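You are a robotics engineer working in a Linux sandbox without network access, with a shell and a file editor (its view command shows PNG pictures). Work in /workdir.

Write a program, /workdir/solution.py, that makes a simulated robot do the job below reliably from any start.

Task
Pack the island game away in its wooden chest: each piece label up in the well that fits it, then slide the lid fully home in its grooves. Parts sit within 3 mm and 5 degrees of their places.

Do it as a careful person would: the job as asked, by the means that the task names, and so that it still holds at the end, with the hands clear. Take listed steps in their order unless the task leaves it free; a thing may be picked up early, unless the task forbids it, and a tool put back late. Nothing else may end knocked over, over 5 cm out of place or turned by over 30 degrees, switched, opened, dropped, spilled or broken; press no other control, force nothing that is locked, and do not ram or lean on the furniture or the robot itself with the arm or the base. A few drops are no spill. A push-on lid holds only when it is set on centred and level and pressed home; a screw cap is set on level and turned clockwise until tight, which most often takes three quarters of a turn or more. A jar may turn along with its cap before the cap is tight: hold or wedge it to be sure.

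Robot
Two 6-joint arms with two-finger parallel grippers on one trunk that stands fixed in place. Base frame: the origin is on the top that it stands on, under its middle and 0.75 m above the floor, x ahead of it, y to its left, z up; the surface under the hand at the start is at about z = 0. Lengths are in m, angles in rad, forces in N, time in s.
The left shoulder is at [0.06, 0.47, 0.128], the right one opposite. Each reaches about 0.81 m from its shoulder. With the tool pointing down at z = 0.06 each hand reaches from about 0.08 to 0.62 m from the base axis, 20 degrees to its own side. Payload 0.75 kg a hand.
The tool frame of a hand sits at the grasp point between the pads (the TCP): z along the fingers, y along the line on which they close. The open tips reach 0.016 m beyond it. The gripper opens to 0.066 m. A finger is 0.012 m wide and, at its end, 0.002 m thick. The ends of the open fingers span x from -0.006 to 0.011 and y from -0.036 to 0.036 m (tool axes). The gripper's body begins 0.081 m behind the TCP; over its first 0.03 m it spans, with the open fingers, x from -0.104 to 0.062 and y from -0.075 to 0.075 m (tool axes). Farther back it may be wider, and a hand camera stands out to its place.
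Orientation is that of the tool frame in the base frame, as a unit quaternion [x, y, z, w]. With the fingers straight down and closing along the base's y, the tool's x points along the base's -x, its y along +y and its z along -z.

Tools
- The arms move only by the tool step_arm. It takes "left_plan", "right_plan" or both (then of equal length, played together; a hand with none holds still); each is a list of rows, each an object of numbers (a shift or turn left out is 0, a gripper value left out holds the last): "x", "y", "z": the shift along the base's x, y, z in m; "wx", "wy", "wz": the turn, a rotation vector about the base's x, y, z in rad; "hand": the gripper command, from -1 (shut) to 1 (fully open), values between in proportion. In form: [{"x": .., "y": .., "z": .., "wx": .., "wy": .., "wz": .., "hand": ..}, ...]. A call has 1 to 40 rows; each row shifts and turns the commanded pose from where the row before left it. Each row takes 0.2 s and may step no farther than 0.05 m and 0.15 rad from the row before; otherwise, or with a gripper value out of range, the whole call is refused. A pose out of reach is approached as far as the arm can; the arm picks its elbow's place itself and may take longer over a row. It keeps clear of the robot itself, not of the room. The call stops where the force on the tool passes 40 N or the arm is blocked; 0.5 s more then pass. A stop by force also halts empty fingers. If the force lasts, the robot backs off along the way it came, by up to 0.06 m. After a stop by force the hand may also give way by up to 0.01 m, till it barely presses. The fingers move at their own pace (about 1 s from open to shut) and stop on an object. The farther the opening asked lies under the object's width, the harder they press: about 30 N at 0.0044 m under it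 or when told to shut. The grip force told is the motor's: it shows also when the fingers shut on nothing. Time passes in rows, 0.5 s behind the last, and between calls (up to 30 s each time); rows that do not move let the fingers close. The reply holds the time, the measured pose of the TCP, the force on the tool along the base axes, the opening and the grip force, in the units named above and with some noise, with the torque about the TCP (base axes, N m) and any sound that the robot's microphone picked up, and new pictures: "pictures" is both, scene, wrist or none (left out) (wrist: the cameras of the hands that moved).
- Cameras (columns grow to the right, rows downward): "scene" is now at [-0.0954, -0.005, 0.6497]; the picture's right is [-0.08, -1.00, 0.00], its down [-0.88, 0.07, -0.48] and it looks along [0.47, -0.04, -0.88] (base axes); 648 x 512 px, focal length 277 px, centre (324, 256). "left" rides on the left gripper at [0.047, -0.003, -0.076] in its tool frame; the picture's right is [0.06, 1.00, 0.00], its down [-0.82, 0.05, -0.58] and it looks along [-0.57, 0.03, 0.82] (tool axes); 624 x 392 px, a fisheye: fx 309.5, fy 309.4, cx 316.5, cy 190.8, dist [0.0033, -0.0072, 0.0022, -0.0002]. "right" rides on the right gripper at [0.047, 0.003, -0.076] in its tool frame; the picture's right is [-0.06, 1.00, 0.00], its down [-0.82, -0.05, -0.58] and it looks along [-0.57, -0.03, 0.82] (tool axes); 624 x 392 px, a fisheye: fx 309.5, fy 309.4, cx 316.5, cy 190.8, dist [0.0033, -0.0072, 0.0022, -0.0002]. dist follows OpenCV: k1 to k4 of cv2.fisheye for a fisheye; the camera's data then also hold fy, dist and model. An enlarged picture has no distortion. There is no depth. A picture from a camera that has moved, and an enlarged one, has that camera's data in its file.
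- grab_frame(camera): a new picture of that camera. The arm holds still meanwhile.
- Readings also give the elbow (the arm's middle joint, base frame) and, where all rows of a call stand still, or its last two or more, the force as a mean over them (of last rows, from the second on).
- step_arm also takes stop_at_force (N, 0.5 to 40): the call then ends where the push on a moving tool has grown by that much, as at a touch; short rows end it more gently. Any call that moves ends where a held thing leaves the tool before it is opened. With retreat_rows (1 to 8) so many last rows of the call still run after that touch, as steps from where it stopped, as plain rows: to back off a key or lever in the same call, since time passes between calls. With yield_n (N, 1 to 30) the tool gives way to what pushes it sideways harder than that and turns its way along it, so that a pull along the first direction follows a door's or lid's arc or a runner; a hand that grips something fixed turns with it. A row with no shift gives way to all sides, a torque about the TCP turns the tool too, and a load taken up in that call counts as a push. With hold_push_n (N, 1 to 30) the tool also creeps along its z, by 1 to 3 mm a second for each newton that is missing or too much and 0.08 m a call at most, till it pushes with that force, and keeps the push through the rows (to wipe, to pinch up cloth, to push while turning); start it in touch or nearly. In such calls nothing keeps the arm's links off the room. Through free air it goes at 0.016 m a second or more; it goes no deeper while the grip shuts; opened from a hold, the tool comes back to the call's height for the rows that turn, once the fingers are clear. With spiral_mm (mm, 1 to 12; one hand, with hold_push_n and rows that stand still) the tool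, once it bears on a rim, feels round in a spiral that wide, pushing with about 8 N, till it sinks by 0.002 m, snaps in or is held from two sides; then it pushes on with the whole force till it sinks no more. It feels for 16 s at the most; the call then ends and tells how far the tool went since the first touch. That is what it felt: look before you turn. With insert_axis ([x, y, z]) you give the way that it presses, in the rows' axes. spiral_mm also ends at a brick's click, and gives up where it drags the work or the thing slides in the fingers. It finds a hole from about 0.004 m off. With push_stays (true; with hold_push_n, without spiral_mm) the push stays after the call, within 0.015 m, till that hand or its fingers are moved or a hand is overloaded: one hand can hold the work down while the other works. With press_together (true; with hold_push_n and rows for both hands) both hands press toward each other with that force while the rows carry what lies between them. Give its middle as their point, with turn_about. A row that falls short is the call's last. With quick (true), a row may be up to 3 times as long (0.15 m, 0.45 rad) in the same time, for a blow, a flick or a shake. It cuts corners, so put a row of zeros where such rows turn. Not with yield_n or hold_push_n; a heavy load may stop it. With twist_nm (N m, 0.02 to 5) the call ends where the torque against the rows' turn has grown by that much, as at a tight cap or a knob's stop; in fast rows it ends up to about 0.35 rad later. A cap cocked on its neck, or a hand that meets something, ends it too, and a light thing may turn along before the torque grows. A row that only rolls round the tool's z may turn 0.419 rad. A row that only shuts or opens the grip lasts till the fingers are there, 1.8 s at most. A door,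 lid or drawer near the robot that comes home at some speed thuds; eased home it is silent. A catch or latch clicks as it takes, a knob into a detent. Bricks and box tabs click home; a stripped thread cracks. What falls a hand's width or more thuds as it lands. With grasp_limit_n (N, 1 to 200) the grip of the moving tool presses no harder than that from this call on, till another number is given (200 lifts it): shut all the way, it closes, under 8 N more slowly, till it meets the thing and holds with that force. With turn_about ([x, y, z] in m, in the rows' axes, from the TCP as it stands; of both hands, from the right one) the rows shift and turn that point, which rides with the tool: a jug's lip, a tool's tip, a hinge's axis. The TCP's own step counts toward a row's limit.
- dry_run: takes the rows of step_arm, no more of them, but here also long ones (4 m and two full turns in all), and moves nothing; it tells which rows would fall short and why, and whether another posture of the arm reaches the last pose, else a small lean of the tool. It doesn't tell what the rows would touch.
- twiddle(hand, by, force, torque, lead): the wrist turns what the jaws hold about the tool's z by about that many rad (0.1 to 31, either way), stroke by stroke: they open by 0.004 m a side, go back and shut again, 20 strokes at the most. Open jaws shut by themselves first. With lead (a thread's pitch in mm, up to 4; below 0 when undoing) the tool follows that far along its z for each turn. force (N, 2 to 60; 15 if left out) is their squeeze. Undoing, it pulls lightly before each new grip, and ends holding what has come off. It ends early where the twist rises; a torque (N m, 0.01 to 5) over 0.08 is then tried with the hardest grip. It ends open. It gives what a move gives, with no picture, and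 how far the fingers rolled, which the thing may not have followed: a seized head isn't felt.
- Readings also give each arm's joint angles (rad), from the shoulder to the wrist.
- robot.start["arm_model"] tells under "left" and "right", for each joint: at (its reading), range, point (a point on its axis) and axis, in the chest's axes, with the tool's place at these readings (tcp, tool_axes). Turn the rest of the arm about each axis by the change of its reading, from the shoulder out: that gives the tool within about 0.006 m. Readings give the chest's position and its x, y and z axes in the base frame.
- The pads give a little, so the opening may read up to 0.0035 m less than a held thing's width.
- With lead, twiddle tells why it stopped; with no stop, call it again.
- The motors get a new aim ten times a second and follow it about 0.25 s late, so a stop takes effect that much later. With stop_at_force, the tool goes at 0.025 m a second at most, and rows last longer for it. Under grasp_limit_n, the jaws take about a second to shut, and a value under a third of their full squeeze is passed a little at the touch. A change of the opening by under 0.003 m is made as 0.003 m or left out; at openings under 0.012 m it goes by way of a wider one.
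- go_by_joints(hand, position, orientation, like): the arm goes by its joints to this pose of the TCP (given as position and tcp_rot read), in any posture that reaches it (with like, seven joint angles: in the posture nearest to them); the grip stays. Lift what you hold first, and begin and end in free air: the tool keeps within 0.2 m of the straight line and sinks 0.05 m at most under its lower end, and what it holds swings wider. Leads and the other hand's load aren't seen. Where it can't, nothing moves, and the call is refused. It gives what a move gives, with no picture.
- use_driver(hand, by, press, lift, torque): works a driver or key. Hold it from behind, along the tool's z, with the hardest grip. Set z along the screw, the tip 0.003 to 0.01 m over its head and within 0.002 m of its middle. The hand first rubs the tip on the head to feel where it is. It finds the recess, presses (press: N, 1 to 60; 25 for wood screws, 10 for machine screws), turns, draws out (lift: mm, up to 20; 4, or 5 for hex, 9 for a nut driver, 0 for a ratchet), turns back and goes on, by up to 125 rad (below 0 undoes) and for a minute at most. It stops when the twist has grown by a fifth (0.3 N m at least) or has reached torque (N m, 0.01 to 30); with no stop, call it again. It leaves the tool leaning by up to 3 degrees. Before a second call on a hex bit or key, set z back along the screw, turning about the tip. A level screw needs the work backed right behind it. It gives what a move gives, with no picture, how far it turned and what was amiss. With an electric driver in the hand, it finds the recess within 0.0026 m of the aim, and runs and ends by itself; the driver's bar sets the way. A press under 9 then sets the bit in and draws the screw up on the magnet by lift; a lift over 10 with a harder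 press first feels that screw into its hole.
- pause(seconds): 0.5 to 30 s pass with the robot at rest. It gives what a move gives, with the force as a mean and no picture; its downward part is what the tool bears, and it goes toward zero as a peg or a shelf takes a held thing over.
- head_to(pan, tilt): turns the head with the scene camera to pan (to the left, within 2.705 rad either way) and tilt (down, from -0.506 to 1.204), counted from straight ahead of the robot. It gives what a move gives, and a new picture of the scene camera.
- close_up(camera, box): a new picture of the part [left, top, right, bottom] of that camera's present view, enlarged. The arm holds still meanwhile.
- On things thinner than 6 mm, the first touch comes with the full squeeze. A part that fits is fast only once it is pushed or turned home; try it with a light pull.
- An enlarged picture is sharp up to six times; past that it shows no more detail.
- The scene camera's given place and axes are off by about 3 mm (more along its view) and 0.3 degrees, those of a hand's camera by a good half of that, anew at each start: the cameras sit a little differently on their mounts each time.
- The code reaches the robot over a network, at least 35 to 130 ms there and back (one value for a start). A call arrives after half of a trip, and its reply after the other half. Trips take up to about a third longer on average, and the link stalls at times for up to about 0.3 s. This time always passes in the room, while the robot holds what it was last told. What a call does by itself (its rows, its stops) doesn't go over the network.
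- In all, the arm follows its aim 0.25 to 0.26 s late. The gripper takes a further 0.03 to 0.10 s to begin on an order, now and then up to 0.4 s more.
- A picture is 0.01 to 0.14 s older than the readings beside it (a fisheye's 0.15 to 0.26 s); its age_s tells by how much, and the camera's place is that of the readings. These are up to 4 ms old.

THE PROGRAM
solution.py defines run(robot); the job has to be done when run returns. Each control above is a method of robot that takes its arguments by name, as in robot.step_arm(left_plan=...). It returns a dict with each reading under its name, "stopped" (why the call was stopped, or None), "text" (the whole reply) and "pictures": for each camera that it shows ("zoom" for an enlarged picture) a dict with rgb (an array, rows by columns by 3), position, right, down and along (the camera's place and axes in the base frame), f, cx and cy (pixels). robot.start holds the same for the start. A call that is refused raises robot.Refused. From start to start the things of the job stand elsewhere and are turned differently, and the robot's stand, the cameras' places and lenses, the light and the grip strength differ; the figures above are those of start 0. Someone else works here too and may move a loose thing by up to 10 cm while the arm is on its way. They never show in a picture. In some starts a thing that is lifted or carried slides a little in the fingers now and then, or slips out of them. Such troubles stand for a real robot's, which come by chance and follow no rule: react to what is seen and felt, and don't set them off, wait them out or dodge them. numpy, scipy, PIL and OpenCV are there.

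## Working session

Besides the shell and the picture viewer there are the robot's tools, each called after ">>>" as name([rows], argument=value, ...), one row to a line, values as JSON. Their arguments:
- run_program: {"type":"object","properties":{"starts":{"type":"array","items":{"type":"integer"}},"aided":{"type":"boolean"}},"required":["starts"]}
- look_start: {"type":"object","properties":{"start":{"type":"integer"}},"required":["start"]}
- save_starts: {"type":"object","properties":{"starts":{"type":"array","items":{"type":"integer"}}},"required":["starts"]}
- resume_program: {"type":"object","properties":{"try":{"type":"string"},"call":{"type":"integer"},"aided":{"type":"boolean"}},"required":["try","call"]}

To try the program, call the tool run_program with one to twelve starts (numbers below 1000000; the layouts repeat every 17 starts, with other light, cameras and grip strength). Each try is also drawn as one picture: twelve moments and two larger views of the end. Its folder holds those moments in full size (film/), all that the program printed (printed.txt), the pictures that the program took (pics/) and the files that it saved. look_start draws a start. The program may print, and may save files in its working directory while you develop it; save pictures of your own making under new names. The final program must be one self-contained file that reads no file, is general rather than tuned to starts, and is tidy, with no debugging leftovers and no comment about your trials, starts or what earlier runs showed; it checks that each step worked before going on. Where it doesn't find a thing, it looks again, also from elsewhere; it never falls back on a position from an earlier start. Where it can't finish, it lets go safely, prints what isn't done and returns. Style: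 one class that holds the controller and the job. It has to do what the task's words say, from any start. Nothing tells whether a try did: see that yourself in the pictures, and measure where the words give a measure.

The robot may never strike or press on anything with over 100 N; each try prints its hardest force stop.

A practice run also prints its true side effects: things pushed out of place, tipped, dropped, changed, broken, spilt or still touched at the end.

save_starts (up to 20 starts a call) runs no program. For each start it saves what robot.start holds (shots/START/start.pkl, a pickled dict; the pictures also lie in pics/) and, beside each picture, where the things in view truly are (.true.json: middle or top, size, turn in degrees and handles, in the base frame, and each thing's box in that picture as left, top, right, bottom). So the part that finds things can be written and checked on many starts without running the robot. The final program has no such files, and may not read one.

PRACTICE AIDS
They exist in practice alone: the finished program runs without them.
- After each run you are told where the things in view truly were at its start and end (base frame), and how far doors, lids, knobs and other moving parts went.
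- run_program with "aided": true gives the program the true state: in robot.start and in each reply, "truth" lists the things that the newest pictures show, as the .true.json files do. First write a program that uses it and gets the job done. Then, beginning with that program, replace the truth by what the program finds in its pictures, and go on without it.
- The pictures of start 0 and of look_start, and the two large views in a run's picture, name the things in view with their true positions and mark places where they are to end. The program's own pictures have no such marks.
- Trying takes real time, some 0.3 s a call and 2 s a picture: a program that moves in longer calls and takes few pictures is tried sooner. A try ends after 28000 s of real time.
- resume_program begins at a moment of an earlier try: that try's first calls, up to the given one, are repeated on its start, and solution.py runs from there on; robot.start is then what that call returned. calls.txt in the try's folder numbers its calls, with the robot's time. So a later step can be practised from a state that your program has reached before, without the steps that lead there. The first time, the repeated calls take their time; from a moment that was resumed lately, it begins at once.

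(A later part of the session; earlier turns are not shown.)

```bash
cd /workdir && wc -l src/*.py && cat src/p5_packer.py
```

```text
   84 src/p1_geometry.py
  166 src/p2_shapes.py
  257 src/p3_vision.py
  121 src/p4_arm.py
  943 src/p5_packer.py
 1571 total
# ---------------------------------------------------------------- the job

CARRY_HEIGHT = 0.082  # of the lowest point of the hand and its load
OVERSHOOT = shift(0, 0, 0.012)  # a swing ends from above, which leaves the joints' play on one side
RUN_UP, THREADED = 0.045, 0.018  # the lid's nose before the mouth, and surely in the grooves
GRIP_FORCE = 12  # the boxes and the cup give in a harder grip
PAD_GIVE = 1.1 * MM
WIDEST = FULL_GAP - 8 * MM
LEANS = np.array([0, 10, 20, 30, 40, 50, -10, -20, -30, -40, -50]) * DEG
ASKEW = np.array([0, 15, -15, 30, -30]) * DEG
STOPOVER, QUARTER_TURN = 5, 20  # costs of putting a piece down on the way, and of having to turn it up yet
ROW_KEYS = ("x", "y", "z", "wx", "wy", "wz")


def grips(shape, T):
    """Ways to hold a piece that rests at pose T: cost, tool pose in its frame, its width and the opening needed.

    For cramped places there are costly ones that are shallow, off the middle or askew to the faces.
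    """
    k = np.argmax(abs(T[2, :3]))
    up = np.eye(3)[k] * np.sign(T[2, k])
    if shape.round and k == 2:
        axes = [S[:3, 1] for S in shape.turns]
    elif shape.round:
        up = unit(T[2, :3] * (1, 1, 0))
        axes = [np.cross(up, UP), np.cross(UP, up), UP, -UP]
    else:
        axes = [sign * np.eye(3)[j] for j in range(3) if j != k for sign in (1, -1)]
    result = []
    for axis in axes:
        along = np.cross(up, axis)
        length, width, height = np.linalg.norm(np.array([along, axis, up]) * shape.size, axis=1)
        barrel = shape.round and abs(along[2]) > 0.5
        asides = (0,) if shape.round and not barrel else (0, 1, -1)
        lean, shallow, aside, askew = np.array(list(itertools.product(LEANS, (0, 1), asides, ASKEW))).T
        sink = (height / 2 - 4 * MM if barrel else 5 * MM) + 4.8 * MM * abs(lean)
        reach, none = (8 - 5 * shallow) * MM, 0 * lean
        overhang, slant = (sink + reach) * np.sin(askew), width / 2 * abs(np.tan(askew))
        poses = (pose(np.c_[along, axis, -up], shape.middle + up * height / 2)
                 @ twist(np.c_[aside * min(length / 5, 0.01), none, sink, none, -lean, none])
                 @ twist(np.c_[none, -overhang / 2, reach + slant * (not barrel), askew, none, none])
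                 @ shift(-4 * MM, 0, -FINGER_TIP))
        openings = width / np.cos(askew) + abs(overhang)
        costs = (3.6 * lean ** 2 + (lean < 0) + 10 * width + 6 * shallow + 5 * abs(aside) + 35 * abs(askew)
                 + 8 * (openings > WIDEST))
        result += [Record(cost=cost, grip=grip, width=width, opening=opening)
                   for cost, grip, opening in zip(costs, poses, openings) if opening < FULL_GAP - 3 * MM]
    return result


def next_rest(shape, grip):
    """How best to put a piece down with this grip, as (quarter turns still to make, its direction that is up)."""
    walls = circle(2, 24 if shape.round else 4)
    ups = np.r_[[UP, -UP], at_height(walls, 0)]
    too_wide = np.linalg.norm(walls[:, ::-1] * shape.size[:2], axis=1) > WIDEST
    room = (apply(grip, HAND_CORNERS) @ ups.T).min(0) - (shape.corners @ ups.T).min(0)
    askew = abs(ups @ grip[:3, 1])
    possible = (askew < 0.6) & (ups @ grip[:3, 2] < -0.55) & (room > 2 * MM)
    turns = np.where(possible, np.r_[0, 2 * shape.label.any(), 1 + too_wide], np.inf)
    best = np.argmin(turns + askew)
    return turns[best], ups[best]


class Packer:
    """Keeps one estimate of the things, the arms' offsets and the cameras' mounts, and works from it.

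    A step that goes wrong raises RuntimeError; the job then regroups and plans afresh.
    """

    def __init__(self, robot):
        self.robot = robot
        self.state, self.covariance = np.zeros(0), np.zeros((0, 0))
        self.head_slot = self.new_slot(doubt(np.eye(4), 3, 4, 0.3, 0.3))
        self.arms = [self.new_arm(side) for side in SHOULDERS]
        self.chest = self.new_thing("chest", chest_shape())
        self.lid = self.new_thing("lid", lid_shape())
        self.pieces = [self.new_thing(name, piece_shape(name)) for name in PIECES]
        self.things = [self.chest, self.lid] + self.pieces
        self.overview, self.closed, self.chance = None, False, np.random.default_rng(0)
        self.read(robot.start)

    def new_slot(self, covariance):
        self.state = np.r_[self.state, np.zeros(6)]
        self.covariance = block_diag(self.covariance, covariance)
        return slice(len(self.state) - 6, len(self.state))

    def new_thing(self, name, shape):
        return Record(name=name, shape=shape, slot=self.new_slot(np.zeros((6, 6))), base=None, last=None,
                      arm=None, seated=False, misses=0)

    def new_arm(self, side):
        """The joints' offsets turn the hand by degrees but shift its tip by millimetres only."""
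        q = solve_joints(side, shift(0.33, SHOULDERS[side][1] / 4, 0.1) @ DOWN)
        tip = np.stack([tool_pose(side, q + e * 1e-5)[:3, 3] - tool_pose(side, q)[:3, 3] for e in np.eye(6)], 1)
        tip /= 1e-5 * 7 * MM
        offsets = np.linalg.inv(np.diag((np.array([1.5, 2, 3, 4, 4, 3]) * DEG) ** -2) + tip.T @ tip)
        return Record(side=side, slot=self.new_slot(offsets), mount=self.new_slot(doubt(np.eye(4), 1.7, 1.7, 0.2, 0.2)),
                      joints=None, gap=FULL_GAP, force=None, lag=np.zeros(6), load=None, span=None, troubles=0,
                      calibrated=False, parked=False)

    # ------------------------------------------------------------ what is where

    def read(self, reply):
        for arm in self.arms:
            rotation = Rotation.from_quat(reply[arm.side + "_tcp_rot"]).as_matrix()
            joints = solve_joints(arm.side, pose(rotation, reply[arm.side + "_position"]))
            if arm.joints is not None:
                drift = 0.004 * np.linalg.norm(joints - arm.joints) + 1e-4
                self.covariance[arm.slot, arm.slot] += np.eye(6) * drift ** 2
            arm.joints, arm.gap = joints, reply[arm.side + "_finger_gap"]
            arm.force = np.array(reply[arm.side + "_wrist_force"])

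    def tool(self, arm, x=None):
        return tool_pose(arm.side, arm.joints + (self.state if x is None else x)[arm.slot])

    def where(self, thing, x=None):
        x = self.state if x is None else x
        T = thing.base @ twist(x[thing.slot])
        if thing.arm:
            return self.tool(thing.arm, x) @ T
        return self.where(self.chest, x) @ T if thing.seated else T

    def camera(self, view, x=None):
        x = self.state if x is None else x
        if view.arm:
            side, mount = view.arm.side, HAND_CAMERA @ twist(x[view.arm.mount]) @ inverse(HAND_CAMERA)
            on_tool = inverse(tool_pose(side, view.joints)) @ view.pose
            return tool_pose(side, view.joints + x[view.arm.slot]) @ mount @ on_tool
        eye = shift(*view.pose[:3, 3])
        return eye @ twist(x[self.head_slot]) @ inverse(eye) @ view.pose

    def put(self, thing, T, covariance, arm=None, seated=False):
        """Starts the estimate of a thing afresh at pose T (None: unknown): loose, in a hand or in its well."""
        if thing.arm:
            thing.arm.load = None
        thing.arm, thing.seated = arm, seated
        if arm:
            arm.load = thing
        thing.base = inverse(self.tool(arm) if arm else self.where(self.chest)) @ T if arm or seated else T
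        self.state[thing.slot] = 0
        self.covariance[thing.slot], self.covariance[:, thing.slot] = 0, 0
        self.covariance[thing.slot, thing.slot] = covariance

    def known(self, thing):
        return thing.base is not None and (self.chest.base is not None or not thing.seated)

    def middle(self, thing):
        return apply(self.where(thing), thing.shape.middle)

    def lose(self, thing):
        """Forgets where a thing is, and notes where to look for it first."""
        if self.known(thing):
            thing.last = self.where(thing)
        self.put(thing, None, 0)

    def blocks(self, *leave_out, fixtures=True):
        """Bounding planes of everything known, but for the things to leave out."""
        result = [s.planes for s in FIXTURES] if fixtures else []
        for thing in self.things:
            if self.known(thing) and not any(thing is other for other in leave_out):
                result += [moved_planes(self.where(thing), s.planes) for s in thing.shape.solids]
        return result

    # ------------------------------------------------------------ looking

    def view(self, picture, arm=None):
        """Prepares a picture and masks the robot in it."""
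        view = make_view(picture)
        view.arm, view.joints = arm, arm and arm.joints
        to_camera = inverse(self.camera(view))
        for other in self.arms:
            if other is arm:
                mask_out(view, [apply(to_camera @ self.tool(arm), p) for p in finger_parts(arm.gap)], 4)
            elif not other.parked:
                frames = links(other.side, other.joints + self.state[other.slot])
                parts = [apply(frames[-1], p) for p in finger_parts(other.gap) + BODY_PARTS]
                girth = lattice([-0.04] * 3, [0.04] * 3, 1)
                parts += [np.r_[a[:3, 3] + girth, b[:3, 3] + girth] for a, b in zip(frames[:2], frames[1:3])]
                mask_out(view, [apply(to_camera, p) for p in parts], 3)
        return view

    def relative(self, view, thing, x):
        return inverse(self.camera(view, x)) @ self.where(thing, x)

    def sensitivity(self, view, thing, x):
        back = inverse(self.relative(view, thing, x))
        return np.stack([untwist(back @ self.relative(view, thing, x + 1e-5 * e)) for e in np.eye(len(x))], 1) / 1e-5

    def match(self, view, thing, slack):
        """Best fit of a thing near its expected place, allowing it the slack of having moved."""
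        guess, H = self.relative(view, thing, self.state), self.sensitivity(view, thing, self.state)
        expected = H @ self.covariance @ H.T + np.eye(6) * 1e-10
        back = inverse(self.where(thing))
        blocks = thing.shape.shades + [moved_planes(back, b) for b in self.blocks(thing, fixtures=False)]
        shape = thing.shape
        if thing.arm and thing is not self.lid:
            share = np.clip(1 - (thing.arm.gap + PAD_GIVE) / thing.arm.span, 0, 0.15)
            shape = squeezed(shape, self.grip_on(thing)[:3, 1], share)
        fit = best_fit(view, shape, guess, expected + slack, blocks)
        if fit:
            away = untwist(inverse(guess) @ fit.pose)
            trust = np.linalg.inv(np.eye(6) + fit.information @ lasting_error(fit.pose))
            fit.pull, fit.information = trust @ np.linalg.solve(expected + slack, away), trust @ fit.information
            g = fit.pull + fit.information @ away
            tight, loose = (g @ np.linalg.solve(fit.information + np.linalg.inv(c), g) for c in (expected, expected + slack))
            fit.surprise = loose - tight
        return fit

    def sight(self, view, thing, slack=None):
        """Updates the estimate from a picture of a thing; False if the thing isn't seen there."""
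        if slack is None:
            T = self.where(thing)
            slack = doubt(T, 2, 3, 3, 3, self.tool(thing.arm)[:3, 3]) if thing.arm else doubt(T, 6, 0.1, 0.1, 4)
        fit = self.match(view, thing, slack)
        if not convincing(fit):
            return False
        if fit.surprise > 12:
            self.covariance[thing.slot, thing.slot] += slack
        x, P = self.state, self.covariance
        for _ in range(2):
            H = self.sensitivity(view, thing, x)
            error = untwist(inverse(fit.pose) @ self.relative(view, thing, x))
            gain = P @ H.T @ np.linalg.inv(np.eye(6) + fit.information @ H @ P @ H.T)
            x = self.state + gain @ (fit.pull + fit.information @ (H @ (x - self.state) - error))
        P = P - gain @ fit.information @ H @ P
        self.state, self.covariance = x, (P + P.T) / 2
        return True

    def hunt(self, views, thing):
        """Looks for a loose thing that stands upright anywhere in the pictures; the lid may also lean on something."""
        stances = {"chest": [(0, 0.3, 0.1)], "lid": [(6, 4, 2), (30, 12, 8), (60, 10, 3)]}
        return any(self.hunt_at(views, thing, *stance) for stance in stances.get(thing.name, [(2.5, 2.5, 0.1)]))

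    def hunt_at(self, views, thing, level, height, tilt):
        """Looks for a thing at a level (mm), give or take some height (mm) and tilt (degrees)."""
        shape, options = thing.shape, []
        self.lose(thing)
        others = self.blocks()
        for view in views:
            options += [(score, T, view) for score, T in candidates(view, self.camera(view), shape, level * MM)
                        if clearance(apply(T, shape.middle[None]), others) > 0]
        best, best_merit = None, 0
        for _, T, view in sorted(options, key=lambda option: -option[0])[:5]:
            covariance = doubt(T, max(5, shape.size.max() / 20 / MM), height, tilt, 7)
            self.put(thing, T, covariance)
            fit = self.match(view, thing, 0)
            merit = fit.support * fit.contrast * fit.share ** 2 if convincing(fit) else 0
            if merit > best_merit:
                best, best_merit = (T, covariance, view), merit
        self.put(thing, None, 0)
        if best:
            self.put(thing, *best[:2])
            self.sight(best[2], thing, 0)
        return bool(best)

    def identify(self, views, piece, low, high, needed):
        """Looks within a region for a piece that may lie any way up; so many pictures have to show it."""
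        shape, cameras = piece.shape, [self.camera(view) for view in views]
        self.lose(piece)
        upright = [found for pair in zip(views, cameras) for found in candidates(*pair, shape, 10 * MM)]
        upright = [apply(T, shape.middle) for _, T in sorted(upright, key=lambda found: -found[0])]
        points = np.vstack(upright + [lattice((*low, 0.012), (*high, 0.07), 0.006)])
        room = distances(points, self.blocks())
        possible = ((room > 0.15 * shape.size.min()) & (room < 0.6 * shape.size.max() + 0.01)
                    & (points[:, :2] >= low).all(1) & (points[:, :2] <= high).all(1))
        seeds = [*points[:len(upright)][possible[:len(upright)]][:2], *blobs(views, cameras, shape, points[possible])]
        _, T = max((tumbled(views, cameras, shape, seed) for seed in seeds), key=lambda found: found[0])
        self.put(piece, T, doubt(T, 4, 5, 4, 4))
        showing_it = [view for view in views if convincing(self.match(view, piece, 0))]
        if len(showing_it) < needed or clearance(self.middle(piece)[None], self.blocks(piece)) < 0:
            self.put(piece, None, 0)
            return False
        for view in showing_it:
            self.sight(view, piece, 0)
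        return True

    def zoom(self, points):
        """Enlarged picture from the head of the part of the room round some points."""
< truncated lines 286-650 >
...bs(move[5]) + max(tilt - 1.5 * DEG, 0))
        return move, off, radius * tilt - move[2]

    def check_approach(self, view, piece):
        self.check_load(view, piece)
        self.covariance[self.chest.slot, self.chest.slot] += doubt(np.eye(4), 0.3, 0, 0, 0.1)
        self.locate(view, self.chest)

    def land(self, piece, seat, release):
        """Steers the foot into its well in small steps, bearing on the rim only lightly; True once it is in."""
        arm, rim = piece.arm, (INSERT_TOP - WELL_FLOOR) * MM
        free, balked, looked = min(arm.force[2], 2), 0, True
        for step in range(60):
            move, off, highest = self.misfit(piece, seat)
            height, push, inside = -move[2], arm.force[2] - free, highest < rim - 1.2 * MM
            done = highest < rim - 4 * MM and (height < release + 1 * MM or push > 4)
            if done and looked:
                return True
            if push > (5 if inside else 2):
                drop = -1.5 * MM * (off > 1.2 * MM or push > 4)
                balked += 1
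            elif inside:
                drop = np.clip(height - release, 0, 3 * MM)
            elif off < (0.9 + 0.01 * step) * MM:
                drop = np.clip(height - rim, 1.2 * MM, 3 * MM)
            else:
                drop = np.clip(height - rim - off, -1 * MM * (off > 2 * MM), 3 * MM)
            feel = np.clip(0.2 * balked - 0.6, 0, 1.3) * MM * np.array([np.cos(0.7 * balked), np.sin(0.7 * balked)])
            sideways = np.clip(0.8 * (move[:2] + feel * (not inside)), -2.5 * MM, 2.5 * MM)
            turning = 0.6 * move[3:] * (abs(move[3:]) > np.array([0.7, 0.7, 0.2]) * DEG)
            looked = done or step % 3 == 2
            view = self.nudge(arm, np.r_[sideways, -drop, turning] * (not done), self.where(piece)[:3, 3], look=looked)
            if looked:
                self.check_approach(view, piece)
        return False

    def insert(self, piece, seat, release):
        arm = piece.arm
        self.check_approach(self.travel(arm, self.where(self.chest) @ seat @ self.grip_on(piece), look=True), piece)
        hover = shift(0, 0, (INSERT_TOP - WELL_FLOOR + 9) * MM) @ self.seat_pose(piece, seat) @ self.grip_on(piece)
        self.check_approach(self.go(arm, shift(0, 0, 0.04) @ hover, hover, step=0.01, look=True), piece)
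        if not self.land(piece, seat, release):
            raise RuntimeError(f"the {piece.name} doesn't go into its well")
        view = self.let_go(arm, 5 * MM)
        self.sight(view, self.chest)
        self.confirm_seated(view, piece)

    def sits(self, piece):
        """Whether the piece's top is where it is when the piece stands on the floor of its well."""
        T, corners = inverse(self.where(self.chest) @ piece.shape.seat) @ self.where(piece), piece.shape.corners
        top = apply(T, corners[corners[:, 2] > 0])
        return (T[2, 2] > np.cos(8 * DEG) and top[:, 2].max() < piece.shape.size[2] + 3 * MM
                and np.linalg.norm(top.mean(0)[:2]) < 2.5 * MM)

    def note_seated(self, piece):
        """From now on the piece's place is reckoned from its well, in the fitting turn nearest to its own."""
        seats = self.where(self.chest) @ piece.shape.seat @ np.array(piece.shape.turns)
        T = seats[(seats * self.where(piece)).sum((1, 2)).argmax()]
        self.put(piece, T, doubt(T, 0.6, 0.5, 0.5, 0.7), seated=True)

    def confirm_seated(self, view, piece):
        self.note_seated(piece)
        if not (self.sight(view, piece, doubt(self.where(piece), 1, 3, 2, 1)) and self.sits(piece)):
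            self.lose(piece)
            raise RuntimeError(f"the {piece.name} is not seen sitting in its well")

    def pack(self, piece):
        """One step toward having the piece in its well."""
        if not self.known(piece):
            self.find(piece)
        if not piece.arm:
            if self.where(piece)[2, 2] < -0.5 and not piece.shape.label.any():  # either end may be up
                T = self.where(piece) @ shift(0, 0, piece.shape.size[2]) @ turn(0, np.pi)
                self.put(piece, T, doubt(T, 3, 3, 2, 2))
            if self.sits(piece):
                return self.note_seated(piece)
            plan = self.best_pick(piece)
            if plan is None:
                self.lose(piece)
                raise RuntimeError(f"no way to take the {piece.name}")
            self.take_turn(plan.arm)
            self.pick(piece, plan)
        arm, grip = piece.arm, self.grip_on(piece)
        _, seat, release = self.best_seat(arm, piece, grip, arm.gap)
        if seat is not None:
            return self.insert(piece, seat, release)
        _, spot = self.best_stopover(arm, piece, grip, arm.gap, {})
        if spot is None:
            raise RuntimeError(f"no place to put the {piece.name} down")
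        self.put_down(piece, spot)

    def review(self):
        """Checks from the head that what was packed still sits in its well."""
        view = self.look_at_chest()
        for piece in self.pieces:
            if piece.seated:
                self.attempt(self.confirm_seated, view, piece)

    def look_at_chest(self):
        for arm in self.arms:
            self.park(arm)
        view = self.close_look(self.middle(self.chest), 0.14)
        self.locate(view, self.chest)
        return view

    # ------------------------------------------------------------ the lid

    def lid_place(self, depth, lift=0):
        """Pose of the lid in line with its grooves, its nose so far past the mouth."""
        return self.where(self.chest) @ MOUTH @ shift(-depth, 0, lift) @ inverse(NOSE)

    def lid_depth(self):
        """How far the lid's nose is past the mouth; very far below zero unless it lies in line with the grooves."""
        x, y, z = (inverse(self.where(self.chest) @ MOUTH) @ self.where(self.lid) @ NOSE)[:3, 3]
        return -x if abs(y) < 0.012 and abs(z) < 0.009 else min(-x, -0.03)

    def facing_mouth(self, x, z, lean):
        """Tool pose on the chest's middle line, with the fingertips at x and z and leaning toward the mouth."""
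        return self.where(self.chest) @ shift(x, 0, z) @ DOWN @ turn(1, -lean * DEG) @ shift(0, 0, -0.016)

    def find_lid(self):
        """Looks for the lid in the grooves if it was last there, then over the whole table."""
        view, T = self.look_at_chest(), self.lid.last
        if T is not None and T[2, 3] > 0.045:
            self.put(self.lid, T, doubt(T, 8, 2, 2, 2))
            if self.sight(view, self.lid, 0) and self.lid_depth() > 0:
                return
        self.survey([self.lid])
        if not self.known(self.lid):
            raise RuntimeError("the lid is not to be seen")

    def best_lid_pick(self):
        """The knob is round, so any turn of the hand will do; fingers before and behind it push best."""
        T = self.where(self.lid)
        if T[:3, 0] @ self.where(self.chest)[:3, 0] < 0:
            T = T @ turn(2, np.pi)
            self.put(self.lid, T, doubt(T, 5, 3, 1, 3))
        way = np.array([T, self.lid_place(max(self.lid_depth(), -RUN_UP)), self.lid_place(LID_TRAVEL)])
        blocks, hand, plans = self.blocks(self.lid), hand_points(0.04), []
        for arm, angle, lean in itertools.product(self.arms, np.arange(12) * 30 * DEG, (0, 15, 30)):
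            grip = shift(0, 0, 0.0225) @ turn(2, angle) @ DOWN @ turn(1, -lean * DEG) @ shift(-3 * MM, 0, -1 * MM)
            cost = self.effort(arm, way @ grip).sum() + 2 * np.cos(angle) ** 2 + (lean / 30) ** 2
            if cost < np.inf and clearance(apply(T @ grip, hand), blocks) > 0:
                plans.append(Record(cost=cost, arm=arm, grip=grip, width=0.02, opening=0.02, gap=0.04))
        if not plans:
            raise RuntimeError("no way to take the lid")
        return min(plans, key=lambda plan: plan.cost)

    def lid_engaged(self, arm):
        return arm.load is self.lid and self.known(self.chest) and self.lid_depth() > -0.01

    def back_out(self, arm):
        """Draws the lid's nose out of the mouth, if it is in it, so that the lid can be lifted."""
        if self.lid_engaged(arm):
            self.go(arm, shift(*RUN_UP * self.where(self.chest)[:3, 0]) @ self.tool(arm), step=0.008)

    def watch_lid(self, view):
        self.covariance[self.chest.slot, self.chest.slot] += doubt(np.eye(4), 0.3, 0, 0, 0.1)
        if not self.sight(view, self.chest):
            raise RuntimeError("the chest is not where it was")
        self.check_load(view, self.lid)

    def thread(self, arm, helper):
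        """Steers the lid's nose into the grooves in small steps, watched from the other hand.

        The straight run-up takes the play out of the joints, and no step goes backward.
        """
        self.back_out(arm)
        self.check_load(self.travel(arm, self.lid_place(-RUN_UP) @ self.grip_on(self.lid), look=True), self.lid)
        view = self.travel(helper, self.facing_mouth(-0.01, 0.125, 35), gap=FULL_GAP, look=True)
        self.locate(view, self.chest)
        self.check_load(view, self.lid)
        self.go(arm, *(self.lid_place(depth, 2 * MM) @ self.grip_on(self.lid) for depth in (-RUN_UP, -0.026)), step=0.008)
        chest = self.middle(self.chest)
        for step in range(45):
            if step % 3 == 0:
                self.watch_lid(self.view(self.robot.grab_frame(camera=helper.side)["pictures"][helper.side], helper))
                if self.lid_depth() > THREADED + 5 * MM:
                    return
                if np.linalg.norm(self.middle(self.chest) - chest) > 8 * MM:
                    break
            nose = self.where(self.lid) @ NOSE
            depth = -apply(inverse(self.where(self.chest) @ MOUTH), nose[:3, 3])[0]
            move = difference(self.lid_place(depth, np.interp(depth / MM, (3, 12), (2.5, 0.3)) * MM) @ NOSE, nose)
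            off = np.linalg.norm(move[:3] * (0.6, 0.6, 1)) + 0.08 * abs(move[3:] @ nose[:3, 0])
            ahead = 3.5 * MM if off < 1.6 * MM or depth > 2 * MM else np.clip(-depth - 3 * MM, 0, 3.5 * MM)
            move[:3] = np.clip(0.7 * move[:3], -2 * MM, 2 * MM) - ahead * self.where(self.chest)[:3, 0]
            self.nudge(arm, move * (1, 1, 1, 0.5, 0.5, 0.5), nose[:3, 3])
        raise RuntimeError("the lid doesn't enter its grooves")

    def slide(self, arm, helper):
        """Pushes the lid along till it goes no farther, with the other hand's fingers behind the chest."""
        lean = min((45, 35, 55, 25), key=lambda lean: self.effort(helper, self.facing_mouth(-0.125, 0.048, lean)).round())
        self.travel(helper, self.facing_mouth(-0.125, 0.048, lean), gap=FULL_GAP)
        self.go(helper, self.facing_mouth(-0.125, 0.048, lean), self.facing_mouth(-0.114, 0.048, lean), step=0.01)
        for _ in range(12):
            depth = self.lid_depth()
            goal = self.lid_place(min(depth + 0.04, LID_TRAVEL + 5 * MM), 0.3 * MM)
            self.go(arm, goal @ self.grip_on(self.lid), step=0.008)
            self.watch_lid(self.close_look((self.middle(self.chest) + self.middle(self.lid)) / 2, 0.24 - 0.45 * depth))
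            if depth > LID_TRAVEL - 1.5 * MM and self.lid_depth() < depth + 0.5 * MM:
                break
        self.go(arm, shift(*3 * MM * self.where(self.chest)[:3, 0]) @ self.tool(arm))
        self.let_go(arm, 0.02)
        self.go(helper, self.facing_mouth(-0.13, 0.048, lean))

    def close_lid(self):
        """One attempt to take the lid, thread it, slide it home and see that it is there."""
        if not self.known(self.lid):
            self.find_lid()
        if not self.lid.arm:
            plan = self.best_lid_pick()
            self.take_turn(plan.arm)
            self.pick(self.lid, plan)
        arm = self.lid.arm
        helper = next(other for other in self.arms if other is not arm)
        if self.lid_depth() < THREADED:
            self.thread(arm, helper)
        self.slide(arm, helper)
        view, T = self.look_at_chest(), self.lid_place(self.lid_depth())
        self.put(self.lid, T, doubt(T, 3, 0.3, 0.2, 0.5))
        if not self.sight(view, self.lid):
            self.lose(self.lid)
            raise RuntimeError("the lid is not seen in its grooves")
        if self.lid_depth() < LID_TRAVEL - 2 * MM:
            raise RuntimeError("the lid is not home")
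        self.closed = True

    # ------------------------------------------------------------ the whole job

    def attempt(self, step, *arguments):
        """Runs a step with the chest's place known, and regroups if it goes wrong."""
        try:
            if not self.known(self.chest):
                self.survey([self.chest])
            if not self.known(self.chest):
                raise RuntimeError("the chest is not to be seen")
            step(*arguments)
        except (RuntimeError, self.robot.Refused) as trouble:
            print(trouble)
            for arm in self.arms:
                self.safely(self.regroup, arm)

    def safely(self, step, arm):
        try:
            step(arm)
        except (RuntimeError, self.robot.Refused) as trouble:
            print(trouble)

    def regroup(self, arm):
        """Notes a lost load and gets the hand clear; a grip that gives trouble again is given up."""
        if arm.parked:
            return
        self.send(arm, [], rest=4)
        if arm.load and arm.gap < arm.span - 7 * MM:
            self.lose(arm.load)
        arm.troubles += 1
        if arm.load and arm.troubles > 2:
            self.release(arm)
        elif not self.lid_engaged(arm):
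            self.go(arm, self.raised(self.tool(arm), self.load_corners(arm)))
        elif self.lid_depth() < THREADED:
            self.back_out(arm)

    def release(self, arm):
        if self.lid_engaged(arm) and self.lid_depth() > THREADED:
            self.let_go(arm, 0.02)
            self.lose(self.lid)
        elif arm.load:
            self.back_out(arm)
            self.set_down(arm)

    def packed(self):
        return all(piece.seated for piece in self.pieces)

    def work(self):
        self.safely(self.survey, self.things)
        for _ in range(3):
            for piece in self.pieces:
                for _ in range(9):
                    if not piece.seated:
                        self.attempt(self.pack, piece)
                if piece.arm:
                    self.safely(self.release, piece.arm)
            self.attempt(self.review)
            if self.packed():
                break
        for _ in range(7):
            if self.packed() and not self.closed:
                self.attempt(self.close_lid)
        for arm in self.arms:
            self.safely(self.release, arm)
        for arm in self.arms:
            self.safely(self.park, arm)
        undone = [f"the {piece.name} is not in its well" for piece in self.pieces if not piece.seated]
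        undone += ["the lid is not home"] * (not self.closed)
        print("Not done: " + "; ".join(undone) if undone else "The game is packed and the lid is home.")


def run(robot):
    Packer(robot).work()
```

```bash
cd /workdir && sed -n 284,655p src/p5_packer.py
```

```text
    def close_look(self, place, radius):
        return self.zoom(lattice(place - (radius, radius, 0.03), place + (radius, radius, 0.03), 1))

    def tiles(self):
        return [self.close_look(np.array([x, y, 0.03]), 0.23) for x in (0.14, 0.5) for y in (0.36, 0, -0.36)]

    def survey(self, things):
        """Finds upright things from the head, with the arms out of the way."""
        for arm in self.arms:
            self.park(arm)
        for pan, tilt in ((0, 1.0), (0.25, 1.1), (-0.25, 0.9)):
            reply = self.robot.head_to(pan=pan, tilt=tilt)
            self.read(reply)
            self.overview = self.view(reply["pictures"]["scene"])
            self.covariance[self.head_slot, self.head_slot] += doubt(np.eye(4), 0.5, 0.5, 0.1, 0.1)
            tiles = self.tiles()
            for thing in things:
                if not (thing is self.chest and self.hunt([self.overview], thing)):
                    self.hunt(tiles, thing)
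            things = [thing for thing in things if not self.known(thing)]
            if not things:
                return

    def look_round(self, place):
        """Pictures of a place: from up to three sides with the nearer hand, and from the head."""
        arm = min(self.arms, key=lambda arm: np.linalg.norm(place - SHOULDERS[arm.side]))
        self.take_turn(arm)
        x, y, _ = place - SHOULDERS[arm.side]
        views, blocks = [], self.blocks()
        for angle in np.arctan2(y, x) + np.array([-120, 0, 120]) * DEG:
            for lean, back in itertools.product((0, 15, 30, -15), (0.07, 0.04, 0.01)):
                T = shift(*place[:2], 0.03) @ turn(2, angle) @ turn(1, -lean * DEG) @ shift(-back, 0, 0.1) @ DOWN
                T = self.raised(T)
                if self.effort(arm, T) < 0.7 and clearance(apply(T, hand_points(FULL_GAP)), blocks) > 0.02:
                    views.append(self.travel(arm, T, gap=FULL_GAP, look=True))
                    break
        self.park(arm)
        views.append(self.close_look(place, 0.15))
        for view in views:
            self.sight(view, self.chest)
        return views

    def find(self, piece):
        """Looks for a lost piece round the place where it was last, then over the whole table."""
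        place = None if piece.last is None else np.r_[apply(piece.last, piece.shape.middle)[:2], 0.03]
        for _ in range(3):
            views = [] if place is None else self.look_round(place)
            if views and self.identify(views, piece, place[:2] - 0.18, place[:2] + 0.18, min(len(views), 2)):
                if np.linalg.norm(self.middle(piece)[:2] - place[:2]) < 0.05:
                    return
            else:
                self.survey([piece])
                if not self.known(piece) and not self.identify(self.tiles(), piece, *TABLE, 1):
                    piece.last = None
                    raise RuntimeError(f"the {piece.name} is not to be seen")
            place = np.r_[self.middle(piece)[:2], 0.03]
            self.lose(piece)
        raise RuntimeError(f"the {piece.name} is not seen clearly")

    def locate(self, view, thing):
        """Confirms a loose thing's place from a hand's picture; a step can't go on if it has moved far."""
        before = self.middle(thing)
        if not self.sight(view, thing):
            if thing is self.chest:
                self.hunt([view], thing)
            else:
                self.lose(thing)
            raise RuntimeError(f"the {thing.name} is not where it was")
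        if np.linalg.norm((self.middle(thing) - before)[:2]) > 20 * MM:
            raise RuntimeError(f"the {thing.name} has moved")

    # ------------------------------------------------------------ moving

    def send(self, arm, steps, look=False, gap=None, rest=1, **options):
        """Plays shifts and turns of the commanded pose; gives the hand's view if asked to look."""
        rows = []
        for step in steps:
            n = int(max(np.linalg.norm(step[:3]) / 0.048, np.linalg.norm(step[3:]) / 0.145)) + 1
            rows += [dict(zip(ROW_KEYS, (step / n).tolist())) for _ in range(n)]
        rows += [dict(x=0.0) for _ in range(rest + look)]
        if gap is not None:
            rows[0]["hand"] = float(np.clip(2 * gap / FULL_GAP - 1, -1, 1))
        arm.parked = False
        for k in range(0, len(rows), 40):
            pictures = "wrist" if look and k + 40 >= len(rows) else "none"
            reply = self.robot.step_arm(**{arm.side + "_plan": rows[k:k + 40]}, pictures=pictures, **options)
            self.read(reply)
            short = [key for key in reply if key.startswith(arm.side) and "out of reach" in key]
            if reply["stopped"] or short:
                arm.lag = np.zeros(6)
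                raise RuntimeError(reply["stopped"] or short[0])
        return self.view(reply["pictures"][arm.side], arm) if look else None

    def follow(self, arm, path, **options):
        """Goes through joint readings, leading each joint by its play."""
        q, steps = arm.joints, []
        command = tool_pose(arm.side, q + arm.lag)
        for goal in path:
            arm.lag, q = np.clip(arm.lag + 8 * (goal - q), -PLAY, PLAY), goal
            steps.append(difference(tool_pose(arm.side, q + arm.lag), command))
            command = tool_pose(arm.side, q + arm.lag)
        return self.send(arm, steps, **options)

    def joints_for(self, arm, T):
        return solve_joints(arm.side, T) - self.state[arm.slot]

    def line(self, arm, start, end, step):
        d = difference(end, start)
        n = int(max(np.linalg.norm(d[:3]) / step, np.linalg.norm(d[3:]) / (4 * step))) + 1
        between = [pose(twist(d * t)[:3, :3] @ start[:3, :3], start[:3, 3] + d[:3] * t) for t in np.arange(1, n + 1) / n]
        return list(self.joints_for(arm, np.array(between)))

    def go(self, arm, *poses, step=0.015, **options):
        """Moves the tool along straight lines."""
        poses = [self.tool(arm), *poses]
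        path = [q for start, end in zip(poses, poses[1:]) for q in self.line(arm, start, end, step)]
        return self.follow(arm, path, **options)

    def nudge(self, arm, move, pivot, **options):
        """One small shift and turn about a point, added to the command as it stands."""
        lever = self.tool(arm)[:3, 3] - pivot
        return self.send(arm, [np.r_[move[:3] + np.cross(move[3:], lever), move[3:]]], rest=0, **options)

    def load_corners(self, arm):
        return arm.load and apply(inverse(self.grip_on(arm.load)), arm.load.shape.corners)

    def raised(self, T, corners=None):
        """Tool pose or poses lifted so that the hand and a load's corners (tool frame) clear everything."""
        points = HAND_CORNERS if corners is None else np.r_[HAND_CORNERS, corners]
        lowest = (T[..., 2, :3] @ points.T).min(-1) + T[..., 2, 3]
        result = T.copy()
        result[..., 2, 3] += np.maximum(CARRY_HEIGHT - lowest, 0)
        return result

    def travel(self, arm, goal, **options):
        """Rises, then swings over everything to a pose above the goal."""
        load = self.load_corners(arm)
        start = self.raised(self.tool(arm), load)
        path = self.line(arm, self.tool(arm), start, 0.02)
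        a, b = self.joints_for(arm, np.array([start, OVERSHOOT @ self.raised(goal, load)]))
        n = int(max(abs(b - a) / (0.07, 0.08, 0.12, 0.2, 0.2, 0.2))) + 3
        for t in np.linspace(0, 1, n + 1):
            q = a + (b - a) * t * t * (3 - 2 * t)
            path.append(self.joints_for(arm, self.raised(tool_pose(arm.side, q + self.state[arm.slot]), load)))
        path.append(self.joints_for(arm, self.raised(goal, load)))
        return self.follow(arm, path, **options)

    def park(self, arm):
        if not arm.parked:
            side = np.sign(SHOULDERS[arm.side][1])
            self.travel(arm, shift(0.27, side * 0.62, 0.2) @ turn(2, side * 35 * DEG) @ DOWN, rest=0)
            arm.parked = True

    def take_turn(self, arm):
        """Clears the other arm away; an arm's first turn begins with a look into the chest."""
        for other in self.arms:
            if other is not arm:
                self.park(other)
        if not arm.calibrated:
            x, y, _ = self.where(self.chest)[:3, 3] - SHOULDERS[arm.side]
            ahead = shift(*SHOULDERS[arm.side][:2], 0.16) @ turn(2, np.arctan2(y, x))
            view = self.travel(arm, ahead @ shift(np.clip(np.hypot(x, y) - 0.03, 0.25, 0.52), 0, 0) @ DOWN,
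                               gap=FULL_GAP, look=True)
            self.locate(view, self.chest)
            arm.calibrated = True

    # ------------------------------------------------------------ planning

    def effort(self, arm, T, corners=None):
        """Strain of reaching tool poses and of rising from them."""
        above = OVERSHOOT @ self.raised(T, corners)
        return np.maximum(strain(self.joints_for(arm, T)), strain(self.joints_for(arm, above)))

    def best_seat(self, arm, piece, grip, width):
        """Easiest way into the well with this grip, as (cost, seat in the chest's frame, height of release)."""
        chest, best = self.where(self.chest), (np.inf, None, None)
        if grip[2, 2] > -0.75 or not -0.15 < -grip[2, 0] < 0.45:
            return best
        seats = piece.shape.seat @ np.array(piece.shape.turns)
        efforts = self.effort(arm, chest @ seats @ grip, apply(inverse(grip), piece.shape.corners))
        blocks, hand = self.blocks(piece), hand_points(width + 4 * MM)
        for k in np.argsort(efforts):
            for height in (0, 2, 4, 6, 7):
                if efforts[k] + 0.15 * height < best[0]:
                    room = clearance(apply(shift(0, 0, height * MM) @ chest @ seats[k] @ grip, hand), blocks)
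                    cost = efforts[k] + 0.15 * height + 0.4 * max(2.5 - room / MM, 0)
                    if room > -0.5 * MM and cost < best[0]:
                        best = cost, seats[k], height * MM
        return best

    def seat_cost(self, arm, piece, option, known):
        """Cost of seating the piece with a grip; known keeps it for grips that differ by a turn of the piece."""
        key = (arm.side, *option.grip[2].round(4), round(option.width, 4))
        if key not in known:
            known[key] = self.best_seat(arm, piece, option.grip, option.opening)[0]
        return known[key]

    def free_spots(self, piece):
        """Bare, level places away from other things, as points on the table or on a tray."""
        radius = np.linalg.norm(piece.shape.size[:2]) / 2
        to_camera = inverse(self.camera(self.overview))
        disc = np.vstack([at_height(circle(2 * r), 0) for r in np.linspace(0, radius + 0.012, 6)])
        places, result = at_height(lattice((0.1, -0.4), (0.52, 0.4), 0.025), 0.015), []
        for x, y, _ in places[distances(places, self.blocks(piece)[1:]) > radius + 0.03]:
            row, column, _ = pixel_index(self.overview, project(self.overview, apply(to_camera, disc + (x, y, 0))))
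            result += [(x, y, z) for colour, z in (("wood", 0), ("grey", 5 * MM))
                       if self.overview.maps[COLOURS.index(colour), row, column].min() > 0.4]
        return np.array(result).reshape(-1, 3)

    def stopovers(self, piece, up, known):
        """Poses to put the piece down at, with one of its directions up, and the cost of going on from each."""
        yaws = np.array([turn(2, a * 30 * DEG) for a in range(12)])
        spots, rest = self.free_spots(piece), grounded(piece.shape, up)
        poses = (twist(np.c_[spots, 0 * spots])[:, None] @ yaws @ rest).reshape(-1, 4, 4)
        costs = np.full(len(poses), np.inf)
        for arm, option in itertools.product(self.arms, grips(piece.shape, rest)):
            if option.cost < (1.1 if up[2] > 0.9 else 4.5) and apply(rest @ option.grip, HAND_CORNERS)[:, 2].min() > 0:
                onward = min(self.seat_cost(arm, piece, option, known),
                             STOPOVER + QUARTER_TURN * next_rest(piece.shape, option.grip)[0])
                costs = np.minimum(costs, option.cost + onward + self.effort(arm, poses @ option.grip))
        return poses, costs

    def best_stopover(self, arm, piece, grip, width, known):
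        """Best place to put the piece down with this grip, as (cost, pose); known keeps what was worked out."""
        turns, up = next_rest(piece.shape, grip)
        if turns == np.inf:
            return np.inf, None
        if tuple(up) not in known:
            known[tuple(up)] = self.stopovers(piece, up, known)
        poses, onward = known[tuple(up)]
        costs = STOPOVER + onward + self.effort(arm, poses @ grip, apply(inverse(grip), piece.shape.corners))
        blocks, hand = self.blocks(piece)[1:], hand_points(width + 12 * MM)
        for k in np.argsort(costs)[:100]:
            if costs[k] < np.inf and clearance(apply(poses[k] @ grip, hand), blocks) > 8 * MM:
                return costs[k] + (QUARTER_TURN - STOPOVER) * min(turns, 1), poses[k]
        return np.inf, None

    def best_pick(self, piece):
        """The arm, grip and finger opening that get a piece into its well most easily; None if there is none.

        After a miss the choice varies, so that the same grip isn't tried over and over.
        """
        T, blocks, known = self.where(piece), self.blocks(piece), {}
        options, corners = grips(piece.shape, T), apply(T, piece.shape.corners)
        poses = T @ np.array([option.grip for option in options])
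        plans = [(option.cost + effort + 5 * piece.misses * self.chance.random(), arm, option) for arm in self.arms
                 for option, effort in zip(options, self.effort(arm, poses, [(0, 0, 0.045)]))]
        best, least = None, np.inf
        for cost, arm, option in sorted(plans, key=lambda plan: plan[0]):
            if cost >= least:
                break
            grip, turns = option.grip, next_rest(piece.shape, option.grip)[0]
            if cost + QUARTER_TURN * turns >= least:
                continue
            gap, room = best_gap(T @ grip, option.opening, corners, blocks)
            cost += np.interp(room / MM, (-6, 0, 8), (100, 1.6, 0), left=np.inf)
            onward = self.seat_cost(arm, piece, option, known) if cost < least else np.inf
            if onward == np.inf and cost + STOPOVER + QUARTER_TURN * turns < least:
                onward = self.best_stopover(arm, piece, grip, option.opening, known)[0]
            if cost + onward < least:
                best, least = Record(**vars(option), arm=arm, gap=gap), cost + onward
                best.cost,best.onward=cost,onward #DEV
        return best

    # ------------------------------------------------------------ the pieces

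    def before_grip(self, thing, plan):
        return backed_off(self.where(thing) @ plan.grip, apply(self.where(thing), thing.shape.corners))

    def pick(self, thing, plan):
        arm = plan.arm
        self.locate(self.travel(arm, self.before_grip(thing, plan), gap=plan.gap, look=True), thing)
        self.locate(self.go(arm, self.before_grip(thing, plan), look=True), thing)
        for _ in range(5):
            tool = self.tool(arm)
            error = difference(self.before_grip(thing, plan), tool)
            centred = abs(error[:3] @ tool[:3, 1]) < (plan.gap - plan.opening) / 6
            if centred and np.linalg.norm(error[:3]) < 4 * MM and np.linalg.norm(error[3:]) < 2.5 * DEG:
                break
            self.locate(self.nudge(arm, 0.8 * error, tool[:3, 3], look=True), thing)
        self.go(arm, self.where(thing) @ plan.grip, step=0.008)
        if -4 * MM < difference(self.where(thing) @ plan.grip, self.tool(arm))[2] < -1.5 * MM:
            self.go(arm, self.where(thing) @ plan.grip)
        self.send(arm, [], gap=0, grasp_limit_n=200 if thing is self.lid else GRIP_FORCE)
        if not plan.width - 6 * MM < arm.gap < plan.opening + 5 * MM:
            self.send(arm, [], gap=plan.gap)
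            self.lose(thing)
            thing.misses += 1
            raise RuntimeError(f"missed the {thing.name}")
        self.note_held(thing, plan)

    def note_held(self, thing, plan):
        """From now on the thing's place is reckoned from the hand, midway between its fingers."""
        arm, loose = plan.arm, (plan.opening - plan.width) / MM
        thing.last, thing.misses, arm.span, arm.troubles = self.where(thing), 0, plan.width, 0
        T = inverse(self.tool(arm)) @ thing.last
        T[1, 3] -= (T @ plan.grip)[1, 3]
        between_tips = turn(0, np.pi / 2) @ shift(0, 0, -FINGER_TIP) @ T
        self.put(thing, self.tool(arm) @ T, doubt(between_tips, 1.5, 0.3 + loose / 3, 1.5 + loose, 1.5, 0), arm)

    def grip_on(self, thing):
        return inverse(self.where(thing)) @ self.tool(thing.arm)

    def check_load(self, view, thing):
        """Confirms how a thing lies in the fingers; a step can't go on if it has turned far in them."""
        before = self.where(thing)
        if not self.sight(view, thing):
            if not self.sight(view, thing, doubt(before, 4, 7, 9, 6, self.tool(thing.arm)[:3, 3])):
                raise RuntimeError(f"the {thing.name} is not seen in the hand")
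        if angle_between(before[:3, 2], self.where(thing)[:3, 2]) > 10 * DEG:
            raise RuntimeError(f"the {thing.name} has turned in the fingers")

    def let_go(self, arm, spare):
        """Opens the fingers and rises straight up; gives the hand's view from there."""
        self.send(arm, [], gap=arm.gap + spare)
        thing = arm.load
        T = self.where(thing)
        self.put(thing, T, doubt(T, 2, 2, 1, 2))
        return self.go(arm, self.raised(self.tool(arm)), step=0.01, look=True)

    def put_down(self, piece, T):
        arm = piece.arm
        self.check_load(self.travel(arm, T @ self.grip_on(piece), look=True), piece)
        self.go(arm, shift(0, 0, 8 * MM) @ T @ self.grip_on(piece))
        self.go(arm, shift(0, 0, -1 * MM) @ T @ self.grip_on(piece), step=0.005)
        view = self.let_go(arm, 12 * MM)
        self.put(piece, T, doubt(T, 4, 1.5, 0.1, 4))
        self.locate(view, piece)

    def set_down(self, arm):
        """Lowers a load by feel, however it hangs in the fingers: the lid where it lay, a piece on a free spot."""
        thing = arm.load
        if thing is self.lid:
            options = [thing.last @ self.grip_on(thing)]
        else:
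            level = pose(self.tool(arm)[:3, :3])
            options = [shift(*spot) @ turn(2, angle * DEG) @ level
                       for spot in self.free_spots(thing) for angle in (0, 45, -45)]
        if options:
            ways = np.linalg.norm(np.array(options)[:, :2, 3] - self.tool(arm)[:2, 3], axis=1)
            self.travel(arm, options[np.argmin(self.effort(arm, shift(0, 0, 0.03) @ options) + ways)])
        free = arm.force[2]
        for _ in range(40):
            if self.tool(arm)[2, 3] < 0.024 or arm.force[2] > free + 5:
                break
            self.nudge(arm, np.r_[-4 * MM * UP, 0, 0, 0], np.zeros(3))
        self.let_go(arm, 15 * MM)
        self.lose(thing)

    def seat_pose(self, piece, seat):
        """Where the piece belongs; a round one may keep its turn."""
        T = self.where(self.chest) @ seat
        return T @ turn(2, untwist(inverse(T) @ self.where(piece))[5]) if piece.shape.round else T

    def misfit(self, piece, seat):
        """The move that would seat the piece, how far its foot is off sideways, and the foot's highest point."""
        move, radius = difference(self.seat_pose(piece, seat), self.where(piece)), piece.shape.size[0] / 2
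        tilt = np.linalg.norm(move[3:5])
        off = np.linalg.norm(move[:2]) + radius * (0.7 * abs(move[5]) + max(tilt - 1.5 * DEG, 0))
        return move, off, radius * tilt - move[2]

    def check_approach(self, view, piece):
        self.check_load(view, piece)
        self.covariance[self.chest.slot, self.chest.slot] += doubt(np.eye(4), 0.3, 0, 0, 0.1)
        self.locate(view, self.chest)

    def land(self, piece, seat, release):
        """Steers the foot into its well in small steps, bearing on the rim only lightly; True once it is in."""
        arm, rim = piece.arm, (INSERT_TOP - WELL_FLOOR) * MM
        free, balked, looked = min(arm.force[2], 2), 0, True
        for step in range(60):
```

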